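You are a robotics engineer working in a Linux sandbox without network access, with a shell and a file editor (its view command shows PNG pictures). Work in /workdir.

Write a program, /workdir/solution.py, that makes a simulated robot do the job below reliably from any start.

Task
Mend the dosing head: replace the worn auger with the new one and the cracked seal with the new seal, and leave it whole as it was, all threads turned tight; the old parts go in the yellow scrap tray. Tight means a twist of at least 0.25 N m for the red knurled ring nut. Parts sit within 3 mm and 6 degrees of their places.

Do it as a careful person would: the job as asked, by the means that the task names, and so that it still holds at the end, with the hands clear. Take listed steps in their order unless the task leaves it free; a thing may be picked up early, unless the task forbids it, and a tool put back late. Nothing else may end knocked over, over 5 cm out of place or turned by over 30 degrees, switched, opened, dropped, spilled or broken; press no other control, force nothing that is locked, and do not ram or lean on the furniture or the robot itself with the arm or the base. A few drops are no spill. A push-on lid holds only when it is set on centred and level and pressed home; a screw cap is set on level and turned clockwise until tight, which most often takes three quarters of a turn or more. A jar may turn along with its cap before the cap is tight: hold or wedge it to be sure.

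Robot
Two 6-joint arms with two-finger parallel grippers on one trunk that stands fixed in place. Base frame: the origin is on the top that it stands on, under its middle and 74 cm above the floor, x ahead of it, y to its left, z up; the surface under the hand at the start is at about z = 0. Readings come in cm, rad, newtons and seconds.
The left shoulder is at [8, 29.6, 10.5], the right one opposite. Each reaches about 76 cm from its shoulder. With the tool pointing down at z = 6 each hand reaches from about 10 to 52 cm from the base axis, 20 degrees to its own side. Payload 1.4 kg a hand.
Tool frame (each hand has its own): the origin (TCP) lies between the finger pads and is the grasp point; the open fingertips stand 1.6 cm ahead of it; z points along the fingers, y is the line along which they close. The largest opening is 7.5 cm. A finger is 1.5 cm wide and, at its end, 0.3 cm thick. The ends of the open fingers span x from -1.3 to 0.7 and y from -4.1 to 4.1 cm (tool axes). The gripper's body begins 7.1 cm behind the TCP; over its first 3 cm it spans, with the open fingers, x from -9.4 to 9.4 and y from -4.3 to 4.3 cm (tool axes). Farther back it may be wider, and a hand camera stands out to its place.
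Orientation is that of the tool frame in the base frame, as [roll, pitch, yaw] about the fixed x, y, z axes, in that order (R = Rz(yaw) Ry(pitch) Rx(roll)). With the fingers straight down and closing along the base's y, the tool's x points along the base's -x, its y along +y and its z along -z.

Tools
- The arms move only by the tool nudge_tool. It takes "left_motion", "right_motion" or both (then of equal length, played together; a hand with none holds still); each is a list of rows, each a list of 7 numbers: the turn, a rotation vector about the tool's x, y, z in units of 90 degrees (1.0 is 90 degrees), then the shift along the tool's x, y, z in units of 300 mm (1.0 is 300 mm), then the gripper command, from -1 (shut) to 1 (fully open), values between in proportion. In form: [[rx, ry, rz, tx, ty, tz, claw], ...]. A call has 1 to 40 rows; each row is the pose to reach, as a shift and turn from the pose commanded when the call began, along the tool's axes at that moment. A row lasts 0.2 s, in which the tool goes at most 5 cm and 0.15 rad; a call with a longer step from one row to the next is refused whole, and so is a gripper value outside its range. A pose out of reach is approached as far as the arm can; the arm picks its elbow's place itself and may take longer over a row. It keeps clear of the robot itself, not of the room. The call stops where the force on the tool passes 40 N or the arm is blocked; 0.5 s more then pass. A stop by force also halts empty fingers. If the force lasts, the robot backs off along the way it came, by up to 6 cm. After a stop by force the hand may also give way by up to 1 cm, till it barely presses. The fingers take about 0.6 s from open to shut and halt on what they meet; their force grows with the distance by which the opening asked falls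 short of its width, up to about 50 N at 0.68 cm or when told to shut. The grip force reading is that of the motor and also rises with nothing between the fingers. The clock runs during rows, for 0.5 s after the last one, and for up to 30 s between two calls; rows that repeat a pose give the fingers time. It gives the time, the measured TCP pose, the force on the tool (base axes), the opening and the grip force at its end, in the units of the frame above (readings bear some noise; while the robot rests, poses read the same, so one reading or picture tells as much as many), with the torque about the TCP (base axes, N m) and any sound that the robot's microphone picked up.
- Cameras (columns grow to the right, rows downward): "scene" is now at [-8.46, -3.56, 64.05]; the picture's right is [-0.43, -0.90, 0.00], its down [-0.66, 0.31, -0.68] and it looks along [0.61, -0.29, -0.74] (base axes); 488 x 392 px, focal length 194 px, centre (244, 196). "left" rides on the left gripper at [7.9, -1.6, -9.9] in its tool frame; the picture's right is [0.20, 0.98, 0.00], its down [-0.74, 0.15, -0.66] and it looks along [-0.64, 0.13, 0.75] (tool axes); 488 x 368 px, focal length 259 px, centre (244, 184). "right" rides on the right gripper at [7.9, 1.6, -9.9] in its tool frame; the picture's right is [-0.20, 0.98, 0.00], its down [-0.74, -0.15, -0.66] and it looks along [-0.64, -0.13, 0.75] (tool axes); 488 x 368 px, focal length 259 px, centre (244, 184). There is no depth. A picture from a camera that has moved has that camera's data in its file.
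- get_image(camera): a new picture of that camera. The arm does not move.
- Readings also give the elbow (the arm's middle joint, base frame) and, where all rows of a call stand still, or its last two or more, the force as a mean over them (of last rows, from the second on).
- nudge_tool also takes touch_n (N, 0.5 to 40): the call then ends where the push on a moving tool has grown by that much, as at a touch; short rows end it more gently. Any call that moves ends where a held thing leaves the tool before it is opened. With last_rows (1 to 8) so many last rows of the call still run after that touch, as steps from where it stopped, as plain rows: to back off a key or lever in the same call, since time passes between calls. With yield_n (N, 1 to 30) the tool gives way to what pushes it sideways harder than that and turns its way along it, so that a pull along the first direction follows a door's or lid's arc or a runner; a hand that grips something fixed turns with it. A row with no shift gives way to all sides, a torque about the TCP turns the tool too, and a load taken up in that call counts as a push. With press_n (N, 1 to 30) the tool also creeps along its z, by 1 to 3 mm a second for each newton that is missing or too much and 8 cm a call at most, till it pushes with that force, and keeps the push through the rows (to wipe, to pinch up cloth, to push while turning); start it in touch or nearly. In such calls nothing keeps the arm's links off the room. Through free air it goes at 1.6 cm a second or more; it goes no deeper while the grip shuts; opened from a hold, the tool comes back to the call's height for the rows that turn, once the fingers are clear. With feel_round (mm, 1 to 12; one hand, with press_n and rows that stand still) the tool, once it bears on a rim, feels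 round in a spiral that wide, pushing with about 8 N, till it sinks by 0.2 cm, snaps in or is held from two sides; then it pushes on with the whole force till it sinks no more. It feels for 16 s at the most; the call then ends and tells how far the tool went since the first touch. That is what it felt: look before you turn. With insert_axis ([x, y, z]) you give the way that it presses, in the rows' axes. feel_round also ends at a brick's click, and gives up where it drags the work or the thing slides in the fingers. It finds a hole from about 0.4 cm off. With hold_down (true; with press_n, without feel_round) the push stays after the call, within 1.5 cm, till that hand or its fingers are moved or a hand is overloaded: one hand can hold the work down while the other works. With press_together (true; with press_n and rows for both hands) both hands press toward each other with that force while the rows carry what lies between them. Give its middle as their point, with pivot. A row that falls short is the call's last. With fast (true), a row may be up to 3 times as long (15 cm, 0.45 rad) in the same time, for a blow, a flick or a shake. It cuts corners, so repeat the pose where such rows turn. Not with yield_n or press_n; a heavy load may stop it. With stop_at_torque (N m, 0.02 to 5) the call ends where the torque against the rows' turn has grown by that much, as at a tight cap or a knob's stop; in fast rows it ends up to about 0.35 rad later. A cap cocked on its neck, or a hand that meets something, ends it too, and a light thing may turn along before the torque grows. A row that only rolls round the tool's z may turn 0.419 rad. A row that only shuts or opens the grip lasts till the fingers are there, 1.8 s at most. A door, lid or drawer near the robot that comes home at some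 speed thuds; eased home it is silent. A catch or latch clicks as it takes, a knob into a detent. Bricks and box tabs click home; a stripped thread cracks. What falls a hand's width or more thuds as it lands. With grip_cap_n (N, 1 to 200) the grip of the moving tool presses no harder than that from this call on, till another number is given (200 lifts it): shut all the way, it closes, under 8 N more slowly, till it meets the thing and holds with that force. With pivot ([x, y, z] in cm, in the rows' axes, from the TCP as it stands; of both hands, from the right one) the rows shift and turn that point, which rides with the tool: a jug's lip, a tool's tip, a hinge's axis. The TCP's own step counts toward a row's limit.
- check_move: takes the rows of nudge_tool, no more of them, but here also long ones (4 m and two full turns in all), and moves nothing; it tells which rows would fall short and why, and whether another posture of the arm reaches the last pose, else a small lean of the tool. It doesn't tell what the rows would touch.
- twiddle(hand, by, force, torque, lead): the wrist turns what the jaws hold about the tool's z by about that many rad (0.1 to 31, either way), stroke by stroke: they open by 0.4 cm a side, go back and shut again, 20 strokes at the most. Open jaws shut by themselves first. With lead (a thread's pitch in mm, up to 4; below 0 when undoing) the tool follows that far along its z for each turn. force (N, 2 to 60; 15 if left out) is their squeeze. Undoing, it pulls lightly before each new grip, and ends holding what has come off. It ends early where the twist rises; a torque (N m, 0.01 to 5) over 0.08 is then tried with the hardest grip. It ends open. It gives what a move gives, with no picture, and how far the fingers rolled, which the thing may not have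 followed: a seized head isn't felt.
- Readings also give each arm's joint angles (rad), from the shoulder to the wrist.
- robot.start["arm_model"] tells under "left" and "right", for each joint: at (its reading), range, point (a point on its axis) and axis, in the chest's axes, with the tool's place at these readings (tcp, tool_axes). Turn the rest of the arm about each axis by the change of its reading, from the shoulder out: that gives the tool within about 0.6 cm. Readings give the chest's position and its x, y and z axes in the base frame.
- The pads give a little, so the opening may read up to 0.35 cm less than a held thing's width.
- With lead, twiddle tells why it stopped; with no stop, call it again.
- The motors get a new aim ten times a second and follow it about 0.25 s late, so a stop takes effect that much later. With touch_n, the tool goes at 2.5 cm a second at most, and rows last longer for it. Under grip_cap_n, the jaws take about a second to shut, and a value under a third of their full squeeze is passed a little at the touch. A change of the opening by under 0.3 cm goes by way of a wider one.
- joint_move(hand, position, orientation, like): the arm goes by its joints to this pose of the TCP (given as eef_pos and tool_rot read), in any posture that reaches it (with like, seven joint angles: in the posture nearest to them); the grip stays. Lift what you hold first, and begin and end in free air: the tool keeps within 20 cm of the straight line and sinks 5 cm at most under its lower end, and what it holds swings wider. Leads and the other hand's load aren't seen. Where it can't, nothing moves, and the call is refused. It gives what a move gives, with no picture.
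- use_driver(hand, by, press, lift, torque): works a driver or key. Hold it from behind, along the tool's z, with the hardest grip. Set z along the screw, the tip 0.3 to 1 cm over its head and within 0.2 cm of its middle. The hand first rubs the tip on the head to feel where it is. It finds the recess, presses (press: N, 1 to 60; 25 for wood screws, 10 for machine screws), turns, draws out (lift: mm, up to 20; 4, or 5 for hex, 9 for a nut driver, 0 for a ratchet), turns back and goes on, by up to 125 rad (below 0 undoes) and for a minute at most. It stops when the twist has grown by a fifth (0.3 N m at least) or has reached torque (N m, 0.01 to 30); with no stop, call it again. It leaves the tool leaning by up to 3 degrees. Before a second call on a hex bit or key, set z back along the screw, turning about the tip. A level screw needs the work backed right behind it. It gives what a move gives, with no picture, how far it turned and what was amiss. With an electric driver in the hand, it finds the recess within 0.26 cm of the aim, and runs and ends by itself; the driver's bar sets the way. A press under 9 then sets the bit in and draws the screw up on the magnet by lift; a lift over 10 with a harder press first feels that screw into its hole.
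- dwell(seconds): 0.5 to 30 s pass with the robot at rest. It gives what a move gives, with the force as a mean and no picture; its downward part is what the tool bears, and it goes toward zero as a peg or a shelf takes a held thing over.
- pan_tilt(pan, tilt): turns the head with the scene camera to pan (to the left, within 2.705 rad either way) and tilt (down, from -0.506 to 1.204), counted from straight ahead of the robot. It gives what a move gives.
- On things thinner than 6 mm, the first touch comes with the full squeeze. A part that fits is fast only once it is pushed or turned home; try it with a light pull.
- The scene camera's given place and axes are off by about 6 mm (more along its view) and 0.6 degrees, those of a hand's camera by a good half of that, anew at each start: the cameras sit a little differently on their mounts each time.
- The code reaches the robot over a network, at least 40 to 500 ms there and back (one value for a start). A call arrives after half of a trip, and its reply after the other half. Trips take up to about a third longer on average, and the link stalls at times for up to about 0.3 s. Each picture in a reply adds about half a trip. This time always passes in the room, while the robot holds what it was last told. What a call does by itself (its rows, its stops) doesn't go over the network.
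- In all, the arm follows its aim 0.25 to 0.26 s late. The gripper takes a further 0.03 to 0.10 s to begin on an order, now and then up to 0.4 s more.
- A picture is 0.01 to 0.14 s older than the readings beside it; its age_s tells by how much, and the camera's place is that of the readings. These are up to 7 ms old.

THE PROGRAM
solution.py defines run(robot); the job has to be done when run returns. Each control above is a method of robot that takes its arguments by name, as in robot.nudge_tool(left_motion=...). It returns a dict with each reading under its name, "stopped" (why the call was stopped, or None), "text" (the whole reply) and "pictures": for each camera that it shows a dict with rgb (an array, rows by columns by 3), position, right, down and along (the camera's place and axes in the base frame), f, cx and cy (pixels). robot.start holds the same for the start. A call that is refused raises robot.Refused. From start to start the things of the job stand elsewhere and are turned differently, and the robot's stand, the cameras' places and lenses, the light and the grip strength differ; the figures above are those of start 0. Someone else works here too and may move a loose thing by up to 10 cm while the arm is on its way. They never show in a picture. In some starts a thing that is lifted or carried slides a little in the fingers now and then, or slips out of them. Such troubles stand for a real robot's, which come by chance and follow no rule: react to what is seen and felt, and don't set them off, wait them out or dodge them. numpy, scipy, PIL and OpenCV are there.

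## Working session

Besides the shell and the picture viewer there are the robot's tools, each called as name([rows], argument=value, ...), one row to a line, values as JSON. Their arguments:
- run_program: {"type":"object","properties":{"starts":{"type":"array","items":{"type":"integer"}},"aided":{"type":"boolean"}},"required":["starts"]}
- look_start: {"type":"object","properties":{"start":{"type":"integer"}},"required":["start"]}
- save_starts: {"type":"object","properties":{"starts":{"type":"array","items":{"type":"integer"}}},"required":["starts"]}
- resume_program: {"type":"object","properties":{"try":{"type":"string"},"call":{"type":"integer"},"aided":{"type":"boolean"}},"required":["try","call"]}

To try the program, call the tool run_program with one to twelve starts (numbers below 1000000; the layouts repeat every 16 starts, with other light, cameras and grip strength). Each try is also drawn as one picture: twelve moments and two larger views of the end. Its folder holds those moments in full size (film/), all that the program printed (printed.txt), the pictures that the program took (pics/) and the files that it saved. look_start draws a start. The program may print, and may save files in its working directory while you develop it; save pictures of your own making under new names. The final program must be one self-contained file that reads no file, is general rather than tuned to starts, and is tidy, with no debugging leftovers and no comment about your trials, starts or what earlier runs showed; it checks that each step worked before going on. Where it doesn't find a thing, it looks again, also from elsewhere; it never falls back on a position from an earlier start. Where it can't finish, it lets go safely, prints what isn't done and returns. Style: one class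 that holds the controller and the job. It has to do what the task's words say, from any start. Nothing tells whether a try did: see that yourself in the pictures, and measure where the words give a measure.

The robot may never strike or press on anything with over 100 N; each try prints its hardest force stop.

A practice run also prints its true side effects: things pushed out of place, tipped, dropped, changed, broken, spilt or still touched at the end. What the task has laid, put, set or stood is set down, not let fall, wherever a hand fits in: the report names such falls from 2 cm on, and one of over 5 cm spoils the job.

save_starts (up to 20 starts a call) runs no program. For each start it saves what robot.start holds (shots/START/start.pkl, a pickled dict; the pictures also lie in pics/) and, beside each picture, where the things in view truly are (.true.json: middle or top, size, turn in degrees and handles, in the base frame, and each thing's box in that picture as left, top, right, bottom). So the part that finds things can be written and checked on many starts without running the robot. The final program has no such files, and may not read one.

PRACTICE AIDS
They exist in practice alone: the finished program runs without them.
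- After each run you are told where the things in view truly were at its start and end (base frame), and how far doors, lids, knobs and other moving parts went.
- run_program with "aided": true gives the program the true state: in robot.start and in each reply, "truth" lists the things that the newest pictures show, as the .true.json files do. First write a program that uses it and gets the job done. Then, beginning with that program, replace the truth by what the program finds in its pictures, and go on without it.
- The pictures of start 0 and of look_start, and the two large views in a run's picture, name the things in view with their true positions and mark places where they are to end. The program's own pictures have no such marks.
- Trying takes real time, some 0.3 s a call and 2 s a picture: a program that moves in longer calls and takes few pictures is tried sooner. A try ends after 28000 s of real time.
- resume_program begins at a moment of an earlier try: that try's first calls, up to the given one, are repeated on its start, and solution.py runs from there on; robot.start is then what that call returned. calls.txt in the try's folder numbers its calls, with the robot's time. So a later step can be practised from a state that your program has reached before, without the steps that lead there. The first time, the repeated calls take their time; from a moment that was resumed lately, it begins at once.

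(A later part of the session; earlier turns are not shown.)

```bash
cd /workdir; ls; ls src dev; wc -l src/*.py; cat src/a_base.py src/a_parts.py
```

```text
dev
pics
runs
shots
solution.py
src
start0
dev:
__pycache__
a1.py
a2.py
a3.py
a4.pkl
a4.py
a5.pkl
a5.py
a6.pkl
a6.py
a7.py
a8.py
a9.py
build.sh
col.py
crop.py
ctl.py
ctl2.py
ctl3.py
drv.py
dv.py
ed.py
f1.py
f2.py
job.py
k1.py
kin.py
lay.py
r1.py
r2.py
r3.py
sheet.py
show.py
sol_rings.py
t1.py
t10.py
t2.pkl
t2.py
t3.py
t4.py
t5.py
t6.py
t7.py
t8.py
t9.py
tips.py
v0.py
v1.pkl
v1.py
v2.pkl
v2.py
v3.py
v4.py
v5.py
vis.py

src:
a_base.py
a_parts.py
b_pic.py
c_arm.py
d_see.py
e_find.py
f_handle.py
g_job.py
  112 src/a_base.py
   42 src/a_parts.py
  183 src/b_pic.py
  228 src/c_arm.py
  140 src/d_see.py
  150 src/e_find.py
  288 src/f_handle.py
  154 src/g_job.py
 1297 total
"""Mend the dosing head with the right arm.

Lengths are in cm and angles in rad. A pose is a 4 x 4 matrix. A part's own z runs along its
axis, from its foot upward; the head's own frame lies on the table, under its spigot.
"""
import itertools
from types import SimpleNamespace

import cv2
import numpy as np
from scipy.optimize import least_squares
from scipy.spatial.transform import Rotation

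X, Y, Z = np.eye(3)
DEG = np.pi / 180

# The arm
JOINTS = [0, 1, 3, 4, 5, 6]                             # those of the seven readings that move
PLAY = np.array([8, 13, 16, 16, 14, 12]) * 1e-3         # lag of each joint from its friction
STIFFNESS = np.array([80, 80, 80, 10, 10, 10.0])        # N m / rad
FULL_GAP = 7.5
TIP = 1.6                                               # the fingertips, ahead of the TCP
# A finger's cross-sections: far edge, near edge, thickness and place along the tool's z
FINGER = [(-0.5, 0.75, 0.3, 1.6), (-1.4, 0.8, 0.4, 0.5), (-3, 0.9, 0.7, -1.3),
          (-6, 1.1, 1.4, -4), (-9.4, 1.3, 2.2, -5.3)]

# A grid on the table, counted from the arm's base
CELL = 0.25
CELLS = np.dstack(np.meshgrid(np.arange(-10, 66, CELL), np.arange(-30, 45, CELL), 0.0))


# ---------------------------------------------------------------- geometry

def frame(place=(0, 0, 0), turn=(0, 0, 0)):
    pose = np.eye(4)
    pose[:3, :3] = cv2.Rodrigues(np.array(turn, float))[0]
    pose[:3, 3] = place
    return pose


def inverse(pose):
    return np.linalg.inv(pose)


def put(pose, points):
    return np.asarray(points) @ pose[:3, :3].T + pose[:3, 3]


def moved(pose, shift=(0, 0, 0), turn=(0, 0, 0)):
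    """The pose shifted, and turned about its own origin, both in base axes."""
    return frame(pose[:3, 3] + shift, turn) @ frame(-pose[:3, 3]) @ pose


def between(start, end):
    """The shift and turn that moved() needs to get from start to end."""
    turn = Rotation.from_matrix(end[:3, :3] @ start[:3, :3].T).as_rotvec()
    return np.r_[end[:3, 3] - start[:3, 3], turn]


def hand(place, heading, lean=0.0):
    """A tool pose, fingers down and leaning toward the heading, the camera on the other side."""
    return frame(place, heading * Z) @ frame(turn=(np.pi - lean) * Y)


def norm(vector, axis=-1):
    return np.linalg.norm(vector, axis=axis)


def bearing(vector):
    return np.arctan2(vector[1], vector[0])


def toward(angle):
    return np.array([np.cos(angle), np.sin(angle), 0.0])


def wrapped(angle, period=2 * np.pi):
    return (angle + period / 2) % period - period / 2


def lattice(*values):
    return np.array(list(itertools.product(*values)), float)


def box(half_x, half_y, foot, top):
    return lattice((-half_x, half_x), (-half_y, half_y), (foot, top))


def lathe(*profile, sides=48):
    """The corners of a turned body, from (radius, height) pairs."""
    round_ = toward_all(np.arange(sides) * 2 * np.pi / sides)
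    return np.vstack([radius * round_ + height * Z for radius, height in profile])


def toward_all(angles):
    return np.c_[np.cos(angles), np.sin(angles), 0 * angles]


def finger(side, gap):
    return np.array([(x, side * (gap / 2 + out), z) for far, near, thick, z in FINGER
                     for x in np.linspace(far, near, 3) for out in (0, thick)])


def hand_points(gap):
    """Points on the fingers, the gripper's body and the camera, in the tool frame."""
    body = [(x, y, -7.1) for x in (-3.5, 0, 3.5) for y in (-5, -2.5, 0, 2.5, 5)]
    camera = box(2, 2.2, -11.5, -9) + [8.3, 1.6, 0]
    return np.vstack([finger(-1, gap), finger(1, gap), body, camera])


# ---------------------------------------------------------------- the things

PLATE = box(7.5, 6.0, 0.1, 0.7)
# What is fixed on the table, in the head's frame: from and to along x and y, and height
FIXED = [(-7.5, 7.5, -6, 6, 0.8), (-4.4, 4.4, -3.9, 3.9, 3.4), (-1.5, 1.5, 0, 9.7, 4.0)]
NECK_TOP, RING_HEIGHT, SOCKET_TOP = 5.2, 0.8, 7.3
NUT_FOOT, NUT_HEIGHT, NUT_WIDTH = 4.4, 3.4, 5.65
NUT_RISE, NUT_HANG = 0.6, 2.4   # how far the nut rises when undone, and hangs below the tube
NUT = lathe((2.84, 0.12), (2.84, NUT_HEIGHT - 0.15))
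RING = lathe((2.0, 0), (2.1, 0.1), (2.1, RING_HEIGHT - 0.1), (2.0, RING_HEIGHT))
TUBE_FOOT, TUBE_LENGTH = 6.8, 7.2
TUBE = lathe((1.35, 0), (1.35, TUBE_LENGTH))
AUGER_FOOT, AUGER_LENGTH = 5.7, 7.6
AUGER = lathe((0.5, 0), (0.95, 1.6), (0.95, 6.8), (0.2, AUGER_LENGTH), sides=12)
AUGER_RADIUS, AUGER_GRIP = 0.95, 4.6
# Places just within and just beyond the auger's outline, along its axis and across it
AUGER_CORE = np.vstack([lattice(np.linspace(0.15, 7.0, 18), (-0.22, 0.22)),
                        lattice((1.8, 2.0, 2.2), (-0.6, 0.6)), lattice((0.15, 7.4), (-0.05, 0.05))])
AUGER_RIM = np.vstack([lattice((0, 0.3, 0.6, 0.9), (-0.65, 0.65)),
                       lattice(np.linspace(1.5, 7.2, 9), (-1.2, 1.2)),
                       lattice((-0.15, 7.75), (-0.2, 0, 0.2))])
AUGER_FLIGHTS = lattice(np.arange(2.2, 7, 0.3), (-0.5, 0, 0.5))
TRAY_FLOOR = 0.4
STROKE = 3.7                    # how far the wrist turns the nut at a time

# Views of the head for calibration: heading from the arm's own, lean, distance and height
SURVEY = [(0, 8, 8, 16), (-50, 8, 8, 15), (-30, 38, 7, 11.5), (0, 15, 7.5, 12),
          (35, 38, 7, 11.5), (50, 8, 8, 15), (85, 12, 8, 13.5)]
# Places to look for a lost part: reach and heading from the arm's base, and the hand's turn
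SEARCH = [(30, -10, 0), (46, -10, 0), (46, 20, 40), (28, 25, -40), (26, -35, 0), (26, 60, 0),
          (42, 45, -30), (44, -30, 0), (52, 5, -20), (20, 10, 0)]


class Setback(Exception):
    """Something did not go as it should; the step may be tried again."""


def new_part(name, colour, marks, hull, width):
    """A loose part, with the corners of what bears its colour and of its whole body.

    pose is where it was last seen; in_hand is its pose in the tool frame while it is held.
    """
    return SimpleNamespace(name=name, colour=colour, marks=marks, hull=hull, width=width,
                           pose=None, in_hand=None)
```

```bash
cd /workdir; cat src/c_arm.py
```

```text
class Mender:
    """The right arm's controller, its sight and the job."""

    def __init__(self, robot):
        self.robot = robot
        model = robot.start["arm_model"]["right"]
        chest = np.array(robot.start["chest position"])
        self.model_joints = np.array(model["at"])[JOINTS]
        self.ranges = np.array(model["range"])[JOINTS]
        self.pivots = np.array(model["point"])[JOINTS] + chest
        self.axes = np.array(model["axis"])[JOINTS]
        self.axes /= norm(self.axes)[:, None]
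        self.model_tool = frame(np.array(model["tcp"]) + chest,
                                Rotation.from_matrix(np.transpose(model["tool_axes"])).as_rotvec())
        self.base = self.pivots[0] * [1, 1, 0]
        self.zero = np.zeros(6)         # true joint angles less their readings
        self.lead = np.zeros(6)         # commanded joint angles less the true ones
        self.claw = 1.0
        self.note(robot.start)
        self.given_mount = inverse(self.pose) @ camera_pose(robot.start["pictures"]["right"])
        self.mount = self.given_mount   # the hand camera in the tool frame
        self.table_tint = {}
        self.views = []
        self.head = None
        self.held = None                # the part in the fingers
        self.posts = {}                 # upright things to keep clear of: place, radius, height
        self.tube = new_part("tube", "red", NUT, np.vstack([NUT, TUBE + Z * NUT_HANG]), 2.65)
        self.worn = new_part("worn auger", "rust", AUGER, AUGER, 1.8)
        self.auger = new_part("new auger", "steel", AUGER, AUGER, 1.8)
        self.brass = new_part("brass ring", "yellow", RING, RING, 4.04)
        self.cracked = new_part("cracked seal", "tan", RING, RING, 4.04)
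        self.seal = new_part("new seal", "blue", RING, RING, 4.04)

    # ------------------------------------------------------------ kinematics

    def chain(self, joints):
        """The tool's pose, and a point and the direction of each joint's axis."""
        pose, pivots, axes = np.eye(4), [], []
        for pivot, axis, angle in zip(self.pivots, self.axes, joints - self.model_joints):
            pivots.append(put(pose, pivot))
            axes.append(pose[:3, :3] @ axis)
            link = frame(turn=axis * angle)
            link[:3, 3] = pivot - link[:3, :3] @ pivot
            pose = pose @ link
        return pose @ self.model_tool, np.array(pivots), np.array(axes)

    def forward(self, joints):
        return self.chain(joints)[0]

    def jacobian(self, joints, point=(0, 0, 0)):
        pose, pivots, axes = self.chain(joints)
        return pose, np.vstack([np.cross(axes, put(pose, point) - pivots).T, axes.T])

    def solve(self, pose, joints):
        """The joint angles for a pose that lie nearest to those given, or None."""
        weights = np.array([1, 1, 1, 20, 20, 20])
        for _ in range(40):
            reached, slope = self.jacobian(joints)
            miss, slope = between(reached, pose) * weights, slope * weights[:, None]
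            if norm(miss) < 2e-3:
                return joints
            step = np.linalg.solve(slope.T @ slope + 0.5 * np.eye(6), slope.T @ miss)
            joints = joints + step * min(1, 0.4 / abs(step).max())
        return None

    def posture(self, pose, margin=0.05):
        """The joint angles for a pose, or None if the arm cannot take it."""
        seed = np.array([self.heading(pose[:3, 3]), 0.1, 1.8, 1.1, np.pi / 2, 0])
        joints = self.solve(pose, seed)
        if joints is None:
            return None
        camera = (self.forward(joints - self.zero) @ self.mount)[:3, 3]
        if norm((camera - self.base)[:2]) < 9.5 + 10 * margin:
            return None
        joints[5] = wrapped(joints[5])
        low, high = self.ranges.T + self.zero
        return joints if ((joints > low + margin) & (joints < high - margin)).all() else None

    def heading(self, place):
        return bearing(place - self.base)

    def offset(self):
        """How far the hand is turned to the left from the arm's own heading."""
        return wrapped(bearing(self.pose[:3, 1]) - np.pi / 2 - self.heading(self.pose[:3, 3]))

    # ------------------------------------------------------------ motion

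    def note(self, reply):
        self.reply = reply
        self.gap = reply["right_finger_gap"]
        self.force = np.array(reply.get("right_mean force", reply["right_wrist_force"]))
        turn = Rotation.from_euler("xyz", reply["right_tool_rot"]).as_rotvec()
        self.note_pose(frame(reply["right_eef_pos"], turn))

    def note_pose(self, read):
        self.joints = self.solve(read, np.array(self.reply["right_joint angles"])[JOINTS]) + self.zero
        self.pose = self.forward(self.joints)

    def play(self, aims, **options):
        """Command these joint angles in turn. Returns False if the arm was stopped."""
        last, steps = self.joints + self.lead, []
        for aim in aims:
            speeds = [self.jacobian(joints)[1] @ (aim - last) for joints in np.linspace(last, aim, 3)]
            count = int((norm(np.reshape(speeds, (3, 2, 3))) / [4.5, 0.135]).max()) + 1
            steps.extend(np.linspace(last, aim, count + 1)[1:])
            last = aim
        for first in range(0, len(steps), 40):
            origin, rows = inverse(self.forward(self.joints + self.lead - self.zero)), []
            for aim in steps[first:first + 40]:
                row = between(np.eye(4), origin @ self.forward(aim - self.zero))
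                rows.append([*(row[3:] / (np.pi / 2)), *(row[:3] / 30), self.claw])
            self.note(self.robot.nudge_tool(right_motion=rows, **options))
            if self.reply["stopped"] or any("out of reach" in key for key in self.reply):
                self.lead = np.zeros(6)
                return False
            self.lead = aim - self.joints
        return True

    def track(self, way, free=True, push=None, **options):
        """Go through these joint angles, each joint led by its friction lag.

        free says that nothing is touched, so that what the arm falls short by is not a push.
        push is a force (N) and a point of the tool: the joints are wound up by as much more as
        it takes to bear on that point with that force.
        """
        lead, run, last, aims = np.clip(self.lead, -PLAY, PLAY), np.zeros(6), self.joints, []
        for index, joints in enumerate(way):
            step, last = joints - last, joints
            run = np.where(run * step > 0, run + step, step)
            lead = np.where(abs(run) > 0.002, PLAY * np.sign(run), lead)
            aims.append(joints + lead)
            if push is not None:
                torque = self.jacobian(joints, push[1])[1][:3].T @ push[0] / 100
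                aims[-1] += torque / STIFFNESS * min(1, (index + 1) / 3)
        done = self.play(aims + aims[-1:], **options)
        if done and free and abs(self.lead).max() < 0.07:
            self.lead = np.where(abs(run) > 0.02, PLAY * np.sign(run), np.clip(self.lead, -PLAY, PLAY))
        return done

    @staticmethod
    def paces(change, step):
        """The shares of a move at which its rows lie; a brisk one is eased to its end."""
        rows = max(norm(change[:3]) / step, norm(change[3:]) / 0.09, 0.01)
        if rows < 0.7 or step < 1:
            return np.linspace(0, 1, int(rows) + 2)[1:]
        return np.r_[np.linspace(0, rows - 0.6, int(rows - 0.6) + 2)[1:], rows - 0.15, rows] / rows

    def through(self, poses, within=1.8, **options):
        way = [self.joints]
        for pose in poses:
            way.append(self.solve(pose, way[-1]))
            if way[-1] is None:
                raise Setback("a pose is out of reach")
        return self.track(way[1:], **options) and norm((self.pose - poses[-1])[:3, 3]) < within

    def line(self, goal, step=2.5, **options):
        """Move the tool straight to the goal, by step (cm) a row."""
        change = between(self.pose, goal)
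        return self.through([moved(self.pose, *np.split(change * share, 2))
                             for share in self.paces(change, step)], **options)

    def settle(self, goal, point=(0, 0, 0), within=(0.15, 0.15, 0.3), tries=3):
        """Run up to the goal with every joint, as for a descent, till a point of the tool is over its own."""
        joints = self.solve(goal, self.joints)
        sense = np.where(self.solve(moved(goal, -Z), joints) > joints - 0.002, 1, -1)
        for _ in range(tries):
            if norm((put(self.pose, point) - put(goal, point)) / within) < 1:
                return
            self.track([joints - sense * back for back in (0.024, 0.024, 0.018, 0.012, 0.006, 0)])

    def roll(self, angle, step=0.39, **options):
        """Turn the tool about its own z. Returns False if it was stopped."""
        angles = np.r_[np.linspace(0, angle, int(abs(angle) / step) + 2)[1:], angle]
        rows = [[0, 0, turn / (np.pi / 2), 0, 0, 0, self.claw] for turn in angles]
        start = self.forward(self.joints + self.lead - self.zero)
        self.note(self.robot.nudge_tool(right_motion=rows, **options))
        aim = self.solve(start @ frame(turn=angle * Z), self.joints - self.zero)
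        stopped = self.reply["stopped"] or aim is None
        self.lead = np.zeros(6) if stopped else aim + self.zero - self.joints
        return not stopped

    def grip(self, gap, force=200):
        """Set the fingers to this opening; 0 shuts them on what lies between, with that force."""
        self.claw = float(np.clip(2 * gap / FULL_GAP - 1, -1, 1))
        rows = 2 if force > 20 else 6
        self.play([self.joints + np.clip(self.lead, -PLAY, PLAY)] * rows, grip_cap_n=force)

    def raised(self, pose, height, margin=0.05):
        """A posture with the TCP over the pose at that height, leaning outward as needed."""
        across = np.cross(toward(self.heading(pose[:3, 3])), Z)
        for lean in np.arange(0, 61, 5) * DEG:
            joints = self.posture(moved(pose, Z * max(0, height - pose[2, 3]), across * lean), margin)
            if joints is not None:
                return joints
        return None

    def crossing(self, start, end):
        change = between(self.forward(start), self.forward(end))
        change[3:] = Z * max(norm(change[3:]), 0.7 * abs(end - start).max())
        return [start + (end - start) * share for share in self.paces(change, 3.0)]

    def travel(self, goal):
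        """Go to a pose in free air: up, across no higher than is safe, and down."""
        end = self.posture(goal, 0.03)
        if end is None:
            raise Setback("a pose is out of reach")
        points = hand_points(self.gap)
        if self.held:
            points = np.vstack([points, put(self.held.in_hand, self.held.hull)])
        for height in np.arange(min(self.pose[2, 3], goal[2, 3]), 30, 1.5):
            ends = [self.raised(self.pose, height, 0), self.raised(goal, height, 0.02)]
            if ends[0] is None or ends[1] is None:
                continue
            across = self.crossing(*ends)
            swept = np.vstack([put(self.forward(joints), points) for joints in ends + across])
            if self.is_clear(swept):
                way = self.crossing(self.joints, ends[0]) + across + self.crossing(ends[1], end)
                way = [b for a, b in zip([self.joints] + way, way) if abs(b - a).max() > 1e-3]
                if not self.track(way + [end]):
                    raise Setback(f"the arm was stopped on its way: {self.reply['stopped']}")
                return
        raise Setback("there is no clear way for the hand")

    def is_clear(self, points, floor=4.5, margin=1.3):
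        return points[:, 2].min() > floor and not any(
            ((norm(points[:, :2] - place[:2]) < radius + margin) & (points[:, 2] < height + margin)).any()
            for place, radius, height in self.posts.values())
```

```bash
cd /workdir; cat src/f_handle.py
```

```text
    # ------------------------------------------------------------ picking and placing

    def must(self, done, what):
        if not done:
            raise Setback(f"{what} ({self.reply['stopped'] or 'the hand fell short'})")

    def rise(self, height, step=1.5):
        goal = self.raised(self.pose, self.pose[2, 3] + height, 0)
        return goal is not None and self.line(self.forward(goal), step)

    def descend(self, goal, touch):
        """Go down to the goal, slowly at the end; with touch, on till the hand bears on something."""
        way = [moved(goal, Z * up) for up in (2, 1.2, 0.7, 0.35, 0.15, 0) if goal[2, 3] + up < self.pose[2, 3]]
        if not touch:
            return self.must(self.through(way, 1.0), "the hand met something on its way down")
        for depth in (0.7, 1.3):
            self.through(way + [moved(goal, -Z * (depth - up)) for up in (0.5, 0.25, 0)], free=False)
            way, height = [], (self.pose - goal)[2, 3]
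            self.must(not self.reply["stopped"] and height < 0.8, "the hand met something on its way down")
            if height + depth > 0.4:
                return

    def lowest(self, pose, gap):
        return min(put(pose, finger(side, gap))[:, 2].min() for side in (-1, 1))

    def close_on(self, part, grasp, above=3.0, touch=False):
        """Come down to the grasp, aimed anew by a last look, and take hold of the part.

        With touch the fingertips go down to what the part lies on, which tells how it is held.
        """
        self.travel(moved(grasp, Z * above))
        seen = self.sight(self.look(), part, part.pose, (0.4, 0.4, 0.3))
        middle = part.marks.mean(0) if part.marks is not AUGER else Z * AUGER_LENGTH / 2
        if seen is None or norm(put(seen, middle) - put(part.pose, middle)) > 1.5:
            raise Setback(f"the {part.name} is no longer where it was")
        grasp, part.pose = moved(grasp, put(seen, middle) - put(part.pose, middle)), seen
        self.descend(grasp, touch)
        if touch:
            seen = moved(seen, Z * (self.lowest(self.pose, self.gap) - put(seen, part.hull)[:, 2].min()))
        else:
            self.settle(grasp, within=(0.3, 0.3, 0.15))
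        hold = inverse(self.pose) @ seen
        self.grip(0)
        if abs(self.gap - part.width) > 0.2:
            raise Setback(f"the fingers did not get hold of the {part.name}")
        # The fingers draw the part into their middle plane.
        hold = moved(hold, turn=np.cross(hold[:3, 2], hold[:3, 2] * [1, 0, 1]))
        part.in_hand, self.held = moved(hold, -Y * hold[1, 3]), part
        self.posts.pop(part.name, None)

    def lift(self):
        self.must(self.rise(3), f"the {self.held.name} could not be lifted")
        self.check_hold()

    def has_hold(self):
        return abs(self.gap - self.held.width) < 0.25

    def draw_off(self, height):
        """Pull the held part straight up off the head; if it sticks, leave it there."""
        start = self.pose
        if not (self.line(moved(start, Z * 2), 0.4, within=1.3) and self.line(moved(start, Z * height), 1.2)):
            name = self.held.name
            if self.has_hold():
                self.line(start, 0.6)
                self.let_go()
            raise Setback(f"the {name} would not come off")

    def check_hold(self):
        """Look at the part in the fingers and note how it sits there now."""
        part, view = self.held, self.look()
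        start = self.pose @ part.in_hand
        if part.marks is AUGER:
            axes = np.c_[np.cross(self.pose[:3, 1], start[:3, 2]), self.pose[:3, 1], start[:3, 2]]
            score, pose = fit_auger(view, part.colour, start, freedoms((0.08, 0.08, 0.4), 0.02, axes)[:, :4])
            seen = score > 0.35
        else:
            mask = view.masks[part.colour]
            best = fit(view, [([part.marks], mask, ~mask & view.open)], start,
                       freedoms((0.5, 0.03, 0.01), 0.003, self.pose[:3, :3]), (14, 8, 4, 2, 2))
            seen, pose = best.points > 20, best.pose
        if not (seen and self.has_hold()):
            raise Setback(f"the {part.name} is not in the fingers as it should be")
        part.in_hand = inverse(self.pose) @ pose
        return view

    def upright_at(self, place, offset=0.0):
        """The tool pose that stands the held part upright at a place."""
        tool = inverse(self.held.in_hand)
        return frame(place, (self.heading(place) + offset - bearing(tool[:3, 1]) + np.pi / 2) * Z) @ tool

    def let_go(self, rise=3.0):
        self.must(self.has_hold(), f"the {self.held.name} has left the fingers")
        part, self.held = self.held, None
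        part.pose = self.pose @ part.in_hand
        self.grip(part.width + 1.4)
        self.rise(rise)

    def set_down(self, goal, above=3.0):
        self.travel(moved(goal, Z * above))
        self.descend(goal, touch=True)
        self.let_go()

    def foot(self):
        return put(self.pose, self.held.in_hand[:3, 3])

    def bear(self, poses, force=2.5):
        """Go through these poses while bearing down on the held part's foot."""
        self.must(self.through(poses, 3.0, free=False, push=(-force * Z, self.held.in_hand[:3, 3])),
                  f"the {self.held.name} met something")

    def seek(self, hole, spread, tries, offset=0.0, twists=()):
        """Try the held part's foot on a hole, ever farther from its middle, till it sinks in.

        spread scales the pattern along the hand's heading and across it; twists are the turns
        that are tried at each place.
        """
        for index in range(tries):
            step = np.sqrt(index) * toward(np.pi + 2.4 * index) * np.r_[spread, 0]
            place = hole + put(frame(turn=(self.heading(hole) + offset) * Z), step)
            if index:
                self.line(self.upright_at(place + Z * 0.9, offset), 0.6)
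            self.settle(self.upright_at(place + Z * 0.4, offset), self.held.in_hand[:3, 3], (0.1, 0.1, 0.25))
            self.bear([self.upright_at(place + Z * up, offset) for up in (0.25, 0.1, 0, 0)])
            for first, last in zip((0, *twists), twists):
                if self.foot()[2] > hole[2] - 0.3:
                    turns = np.linspace(first, last, int(abs(last - first) / 3) + 2)[1:] * DEG
                    self.bear([self.upright_at(place, offset + turn) for turn in turns])
            if self.foot()[2] < hole[2] - 0.3:
                return True
        self.rise(2)
        return False

    def push_home(self, height):
        """Slide the held part down till its foot bears at that height, and let it go."""
        for force in (3, 6, 9):
            foot = self.foot()
            offset = self.offset() + self.heading(self.pose[:3, 3]) - self.heading(foot)
            levels = np.r_[np.arange(foot[2] - 0.2, height, -0.2), [height] * 3]
            self.bear([self.upright_at(np.r_[foot[:2], level], offset + 0.02 * (-1) ** index)
                       for index, level in enumerate(levels)], force)
            if self.foot()[2] < height + 0.25:
                return self.let_go()
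        self.line(moved(self.pose, Z * 2.5), 0.5)
        raise Setback(f"the {self.held.name} would not go home")

    def check_place(self, part, pose):
        """Look whether the part that was let go is where it belongs."""
        seen = self.sight(self.look(), part, pose, (0.3, 0.3, 0.2), 0.005)
        if seen is None or norm((seen - pose)[:3, 3]) > 0.6:
            raise Setback(f"the {part.name} is not seated")
        part.pose = pose

    def sight_plate(self, view):
        """The head's pose, as calibrated and as its plate shows in this picture."""
        seen = fit(view, [([PLATE], view.masks["plate"], view.masks["table"])], self.head,
                   freedoms(0.2, 0.006), (5, 3, 2, 2))
        shift = (seen.pose - self.head)[:3, 3] * (seen.points > 40)
        return moved(self.head, shift * [0.6, 0.6, 1])

    def on_head(self, part):
        return part.pose is not None and norm((part.pose - self.head)[:2, 3]) < 1.2 and part.pose[2, 2] > 0.9

    def scrap(self, part):
        """Lay the held part in the scrap tray: the auger at its far end, the seal at its near end."""
        middle, length = self.find_tray()
        along = toward(length) * np.sign(toward(length) @ (middle - self.base))
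        spot = middle + along * (3 if part.marks is AUGER else -3)
        across = self.heading(spot) + wrapped(length + np.pi / 2 - self.heading(spot), np.pi)
        for heading in (across, self.heading(spot)):
            goal = hand(spot, heading, -10 * DEG if part.marks is AUGER else 0)
            hull = put(goal @ part.in_hand, part.hull)
            lowest = min(hull[:, 2].min(), self.lowest(goal, 0))
            shift = spot - (hull.min(0) + hull.max(0)) / 2
            goal = moved(goal, [*shift[:2], spot[2] + 0.3 - lowest])
            if self.posture(goal) is not None and self.posture(moved(goal, Z * 5)) is not None:
                break
        self.travel(moved(goal, Z * 5))
        view = self.look()
        round_it = project(view, spot + 3 * toward_all(np.arange(36) * 10 * DEG))[None]
        if sample(view.masks["table"], round_it).sum() > 2:
            self.look_at(self.head[:3, 3] + Z * 9)
            raise Setback("the scrap tray is no longer where it was")
        self.descend(goal, touch=False)
        self.let_go(5)

    # ------------------------------------------------------------ the rings

    def pick_ring(self, ring):
        self.grip(ring.width + 1.6)
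        self.locate(ring)
        place, choices, mounted = ring.pose[:3, 3], [], self.on_head(ring)
        for offset, lean in lattice(range(-90, 91, 15), (0, 10, 20, 30)):
            pose = hand(place, self.heading(place) + offset * DEG, lean * DEG) @ frame([-0.15, 0, -1.25])
            pose = moved(pose, Z * (place[2] + 0.25 * mounted - self.lowest(pose, 0)))
            choices.append((abs(offset) / 100 + lean / 8, [pose]))
        self.close_on(ring, self.roomiest(choices, self.gap), 2.5, touch=not mounted)
        self.lift()

    def park_ring(self, ring):
        spot = self.free_spots(11)[0]
        self.set_down(self.upright_at(spot))
        self.posts[ring.name] = spot, 2.5, RING_HEIGHT

    def mount_ring(self, ring, height):
        """Set the held ring on the spigot, with its foot at that height."""
        if ring.in_hand[2, 2] > -np.cos(14 * DEG):
            self.park_ring(ring)
            self.pick_ring(ring)
        self.travel(self.upright_at(self.head[:3, 3] + Z * (SOCKET_TOP + 2.5)))
        head = self.sight_plate(self.check_hold())
        self.descend(self.upright_at(put(head, Z * (SOCKET_TOP + 0.4))), touch=False)
        if not self.seek(put(head, Z * SOCKET_TOP), (0.15, 0.15), 10):
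            raise Setback(f"the {ring.name} would not go over the spigot")
        self.push_home(head[2, 3] + height)
        self.check_place(ring, moved(head, Z * height))

    # ------------------------------------------------------------ the augers

    def auger_grip(self, pose, along=AUGER_GRIP, lean=-30, turn=0, tilt=0):
        """A grip on a lying auger, with the fingertips on the ground; by default one to stand it up."""
        place = put(pose, Z * along)
        tool = hand(place, bearing(pose[:3, 2]) + turn * DEG) @ frame(turn=tilt * DEG * X)
        tool = tool @ frame(turn=-lean * DEG * Y)
        depth = self.lowest(tool, 3.2) - (place[2] - AUGER_RADIUS)
        return tool @ frame(Z * depth / -tool[2, 2])

    def pick_auger(self, auger):
        if self.on_head(auger):
            return self.pull_auger(auger)
        self.grip(3.2)
        self.locate(auger)
        choices = [(0, [self.auger_grip(auger.pose)])]
        for along, lean, turn, tilt in lattice((2.1, 3, 3.9, 4.8, 5.7), range(-30, 41, 10), (0, 180),
                                               (-16, -8, 0, 8, 16)):
            cost = 1 + abs(along - 3.6) / 4 + abs(lean) / 50 + abs(tilt) / 5
            choices.append((cost, [self.auger_grip(auger.pose, along, lean, turn, tilt)]))
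        self.close_on(auger, self.roomiest(choices, self.gap), touch=True)
        self.lift()

    def lay_auger(self, auger):
        """Lay the held auger where there is room for a grip that can stand it up."""
        tool, choices = inverse(auger.in_hand), []
        for rank, spot in enumerate(self.free_spots(12)[:60]):
            for offset in range(-120, 121, 30):
                pose = lying(spot + Z * AUGER_RADIUS, self.heading(spot) + offset * DEG)
                choices.append((rank / 60, [pose @ tool, self.auger_grip(pose)]))
        self.set_down(self.roomiest(choices, 3.2))

    def pull_auger(self, auger):
        """Draw the auger out of its socket."""
        self.grip(4.5)
        place = auger.pose[:3, 3]
        grasp = hand(place + Z * 6.1, self.heading(place), 50 * DEG)
        self.travel(moved(grasp, Z * 4))
        self.descend(grasp, touch=False)
        self.settle(grasp, within=(0.25, 0.25, 0.5))
        self.grip(0)
        if abs(self.gap - auger.width) > 0.25:
            raise Setback(f"the fingers did not get hold of the {auger.name}")
        auger.in_hand, self.held = inverse(self.pose) @ auger.pose, auger
        self.draw_off(3)
        self.posts["head"] = place, 2.4, SOCKET_TOP

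    def seat_auger(self, auger):
        """Stand the held auger in the square socket."""
        if abs(auger.in_hand[2, 2] + 0.5) > 0.1 or auger.in_hand[0, 2] > 0:
            self.lay_auger(auger)
            self.pick_auger(auger)
        hole = put(self.head, Z * SOCKET_TOP)
        square = wrapped(bearing(self.head[:3, 0]) - self.heading(hole), np.pi / 2)
        for offset in (square, square - np.sign(square) * np.pi / 4):
            self.travel(self.upright_at(hole + Z * 3, offset))
            self.descend(self.upright_at(hole + Z * 0.6, offset), touch=False)
            head = self.sight_stack(self.look())
            if self.seek(put(head, Z * SOCKET_TOP), (0.16, 0.06), 7, offset, (7, 14, -7, -14)):
                self.push_home(head[2, 3] + AUGER_FOOT)
                self.posts["head"] = self.head[:3, 3], 2.4, AUGER_FOOT + AUGER_LENGTH
                return
        self.lay_auger(auger)
        raise Setback(f"the {auger.name} would not go into the socket")

    def sight_stack(self, view):
        """The head's pose, as the brass ring on it shows in this picture."""
        mask, along = view.masks["yellow"], bearing(view.pose[:3, 2])
        seen = fit(view, [([RING + Z * (NECK_TOP + RING_HEIGHT)], mask, ~mask)], self.head,
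                   freedoms((0.06, 0.3, 0.3), 0.001, frame(turn=along * Z)[:3, :3]), (12, 6, 3, 2, 2))
        return seen.pose if seen.points > 30 else self.head
```

```bash
cd /workdir; cat src/g_job.py; cat dev/drv.py dev/build.sh
```

```text
    # ------------------------------------------------------------ the nut and the tube

    def straddle(self):
        """Bring the open fingers round the nut, from the side and past the tube."""
        self.grip(FULL_GAP)
        heading = self.heading(self.head[:3, 3])
        self.travel(hand(self.head[:3, 3] - 7.5 * toward(heading) + Z * 11.5, heading))
        self.line(hand(self.head[:3, 3] + Z * 11.5, heading))
        head = self.sight_plate(self.look())
        grasp = hand(put(head, Z * (NUT_FOOT + 3.6)), heading)
        self.descend(grasp, touch=False)
        self.settle(grasp)
        self.play([self.joints])

    def grip_nut(self, force):
        self.grip(0, force)
        if abs(self.gap - NUT_WIDTH) > 0.4:
            self.leave_nut()
            raise Setback("the fingers did not get hold of the ring nut")

    def leave_nut(self):
        self.grip(FULL_GAP)
        self.roll(self.offset())
        heading = self.heading(self.head[:3, 3])
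        self.rise(11.5 - self.pose[2, 3])
        self.line(hand(self.head[:3, 3] - 7.5 * toward(heading) + Z * 11.5, heading))

    def unscrew(self):
        self.straddle()
        for _ in range(6):
            self.grip(FULL_GAP)
            self.roll(self.offset() + STROKE / 2)
            self.grip_nut(30)
            self.roll(-STROKE)
        self.leave_nut()

    def screw_down(self):
        """Run the nut down with a light grip that may slip, then tighten it slowly with a firm one."""
        self.straddle()
        twist = 0.0
        for _ in range(12):
            self.roll(self.offset() - STROKE / 2)
            self.grip_nut(10)
            if not self.roll(STROKE, stop_at_torque=0.15):
                self.grip(FULL_GAP)
                self.roll(self.offset())
                self.grip_nut(200)
                if not self.roll(0.7, 0.02, stop_at_torque=0.4):
                    twist = self.reply["right_torque"][2]
            self.grip(FULL_GAP)
            if twist:
                break
        self.leave_nut()
        print("twist", twist)

    def pick_tube(self, tube):
        """Take the tube, with the nut hanging from its flange."""
        mounted = self.on_head(tube)
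        if mounted:
            self.unscrew()
            tube.pose = self.head @ frame(Z * (NUT_FOOT + NUT_RISE))
        self.grip(tube.width + 2.4)
        if not mounted:
            self.locate(tube)
        place, drop = tube.pose[:3, 3], (NUT_HANG - NUT_RISE) * mounted
        self.close_on(tube, hand(place + Z * (drop + 5.9), self.heading(place), 30 * DEG), 4)
        tube.in_hand = tube.in_hand @ frame(Z * (drop - NUT_HANG))
        self.draw_off(9.8 if mounted else 5.5)
        self.posts["head"] = self.head[:3, 3], 2.4, AUGER_FOOT + AUGER_LENGTH
        self.check_hold()

    def park_tube(self, tube):
        """Stand the tube where it is not in the way of the hand at the head."""
        behind = self.head[:3, 3] - 10 * toward(self.heading(self.head[:3, 3]))
        spot = min(self.free_spots(15), key=lambda spot: norm(spot - behind) < 13)
        goal = self.upright_at(spot)
        self.travel(moved(goal, Z * 2))
        self.line(moved(goal, Z * (1 - NUT_HANG)), 0.6)
        self.descend(moved(goal, -Z * NUT_HANG), touch=True)
        self.let_go(5)
        tube.pose = frame(spot)
        self.posts[tube.name] = spot, 3.0, TUBE_LENGTH

    def mount_tube(self, tube):
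        """Lower the held tube over the auger, till it stands on the brass ring."""
        goal = self.upright_at(put(self.head, Z * (TUBE_FOOT - NUT_HANG)))
        above = moved(goal, Z * (AUGER_FOOT + AUGER_LENGTH + 0.4 - TUBE_FOOT))
        self.travel(moved(above, Z * NUT_HANG))
        self.descend(above, touch=False)
        self.settle(above, put(tube.in_hand, Z * NUT_HANG))
        self.line(moved(goal, -0.4 * Z), 0.4, free=False, touch_n=9)
        if (self.pose - goal)[2, 3] > 0.55:
            self.line(above, 1.2)
            raise Setback("the tube would not go down over the auger")
        self.let_go(4)
        tube.pose = self.head @ frame(Z * (NUT_FOOT + NUT_RISE))
        self.posts["head"] = self.head[:3, 3], 3.2, TUBE_FOOT + TUBE_LENGTH

    # ------------------------------------------------------------ the job

    def survey(self):
        self.find_head()
        self.calibrate()
        for part, height in ((self.tube, NUT_FOOT), (self.worn, AUGER_FOOT),
                             (self.brass, NECK_TOP + RING_HEIGHT), (self.cracked, NECK_TOP)):
            part.pose = self.head @ frame(Z * height)

    def carry(self, part, pick, place, *details):
        """A step that picks a part, unless it is in the fingers already, and places it."""
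        def step():
            if self.held is part:
                self.check_hold()
            else:
                pick(part)
            place(part, *details)
        return step

    def steps(self):
        return [
            ("find the dosing head", self.survey),
            ("take off the ring nut and the tube", self.carry(self.tube, self.pick_tube, self.park_tube)),
            ("scrap the worn auger", self.carry(self.worn, self.pick_auger, self.scrap)),
            ("take off the brass ring", self.carry(self.brass, self.pick_ring, self.park_ring)),
            ("scrap the cracked seal", self.carry(self.cracked, self.pick_ring, self.scrap)),
            ("fit the new seal", self.carry(self.seal, self.pick_ring, self.mount_ring, NECK_TOP)),
            ("put the brass ring back",
             self.carry(self.brass, self.pick_ring, self.mount_ring, NECK_TOP + RING_HEIGHT)),
            ("fit the new auger", self.carry(self.auger, self.pick_auger, self.seat_auger)),
            ("put the tube and the ring nut back", self.carry(self.tube, self.pick_tube, self.mount_tube)),
            ("turn the ring nut tight", self.screw_down),
        ]

    def recover(self):
        """After a setback: note a part that is gone from the fingers, and get into free air."""
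        part = self.held
        if part and not self.has_hold():
            place = put(self.pose @ part.in_hand, Z * part.hull[:, 2].max() / 2) * [1, 1, 0]
            place += Z * self.fixed_height(place)
            part.pose = lying(place + Z * AUGER_RADIUS, 0) if part.marks is AUGER else frame(place)
            self.held = None
        if not self.held:
            self.grip(self.gap + 1.4)
        self.rise(3)

    def attempt(self, name, step, tries=6):
        for _ in range(tries):
            try:
                step()
                return True
            except (Setback, self.robot.Refused) as trouble:
                print(f"Trying to {name}: {trouble}")
                self.recover()
        return False
import sys, traceback
from dv import *
class D(Dev):
    TRACE=('sight_plate','sight_stack','roomiest')
    PEEK=False
    def grip(s,gap,force=200):
        super().grip(gap,force)
        if gap==0 and force==200: s.where('grip')
    def roll(s,angle,*a,**k):
        o=s.offset(); r=super().roll(angle,*a,**k)
        if k: s.say('roll %.2f of %.2f'%(o-s.offset(),angle),'z %.2f'%s.pose[2,3],'T',s.reply['right_torque'],s.gap,(s.reply['stopped'] or '')[:90]); s.look(); s.true('nut')
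        return r
    def bear(s,poses,*a):
        b=s.foot(); super().bear(poses,*a); h=s.head[:3,3]
        s.say('bear',b-h,'->',s.foot()-h,'off %.0f'%(s.offset()/DEG),'F',s.force)
    def settle(s,goal,*a,**k):
        super().settle(goal,*a,**k)
        if s.held and s.PEEK: s.look(); s.true(s.held.name[:6])
    def check_hold(s):
        a=s.held.in_hand; v=super().check_hold(); s.say('hold',fmt(a),'->',fmt(s.held.in_hand)); return v
    def let_go(s,*a):
        s.where('let go'); n=s.held.name; super().let_go(*a); s.look(); s.true(n[:6])
    def recover(s):
        s.say('SETBACK',sys.exc_info()[1],[f.name for f in traceback.extract_tb(sys.exc_info()[2])][2:]); super().recover()
    def relink(m):
        for p in (m.worn,m.auger): p.marks=p.hull=AUGER
        return m
    def go(s,first=0,last=99,tries=4):
        try:
            for i,(name,step) in enumerate(s.steps()):
                if first<=i<last:
                    if not s.attempt(name,step,tries): print('GAVE UP',name); s.look('scene'); return
                    if i==0: s.say('head',fmt(s.head))
                    if i==7: s.look_at(s.head[:3,3]+Z*11.5)
                    s.save(str(i+1))
        except Exception:
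            t=traceback.format_exc(); s.say(t[-900:]); print(t[-300:]); s.look()
cat /workdir/src/[a-z]_*.py > /workdir/dev/job.py
```

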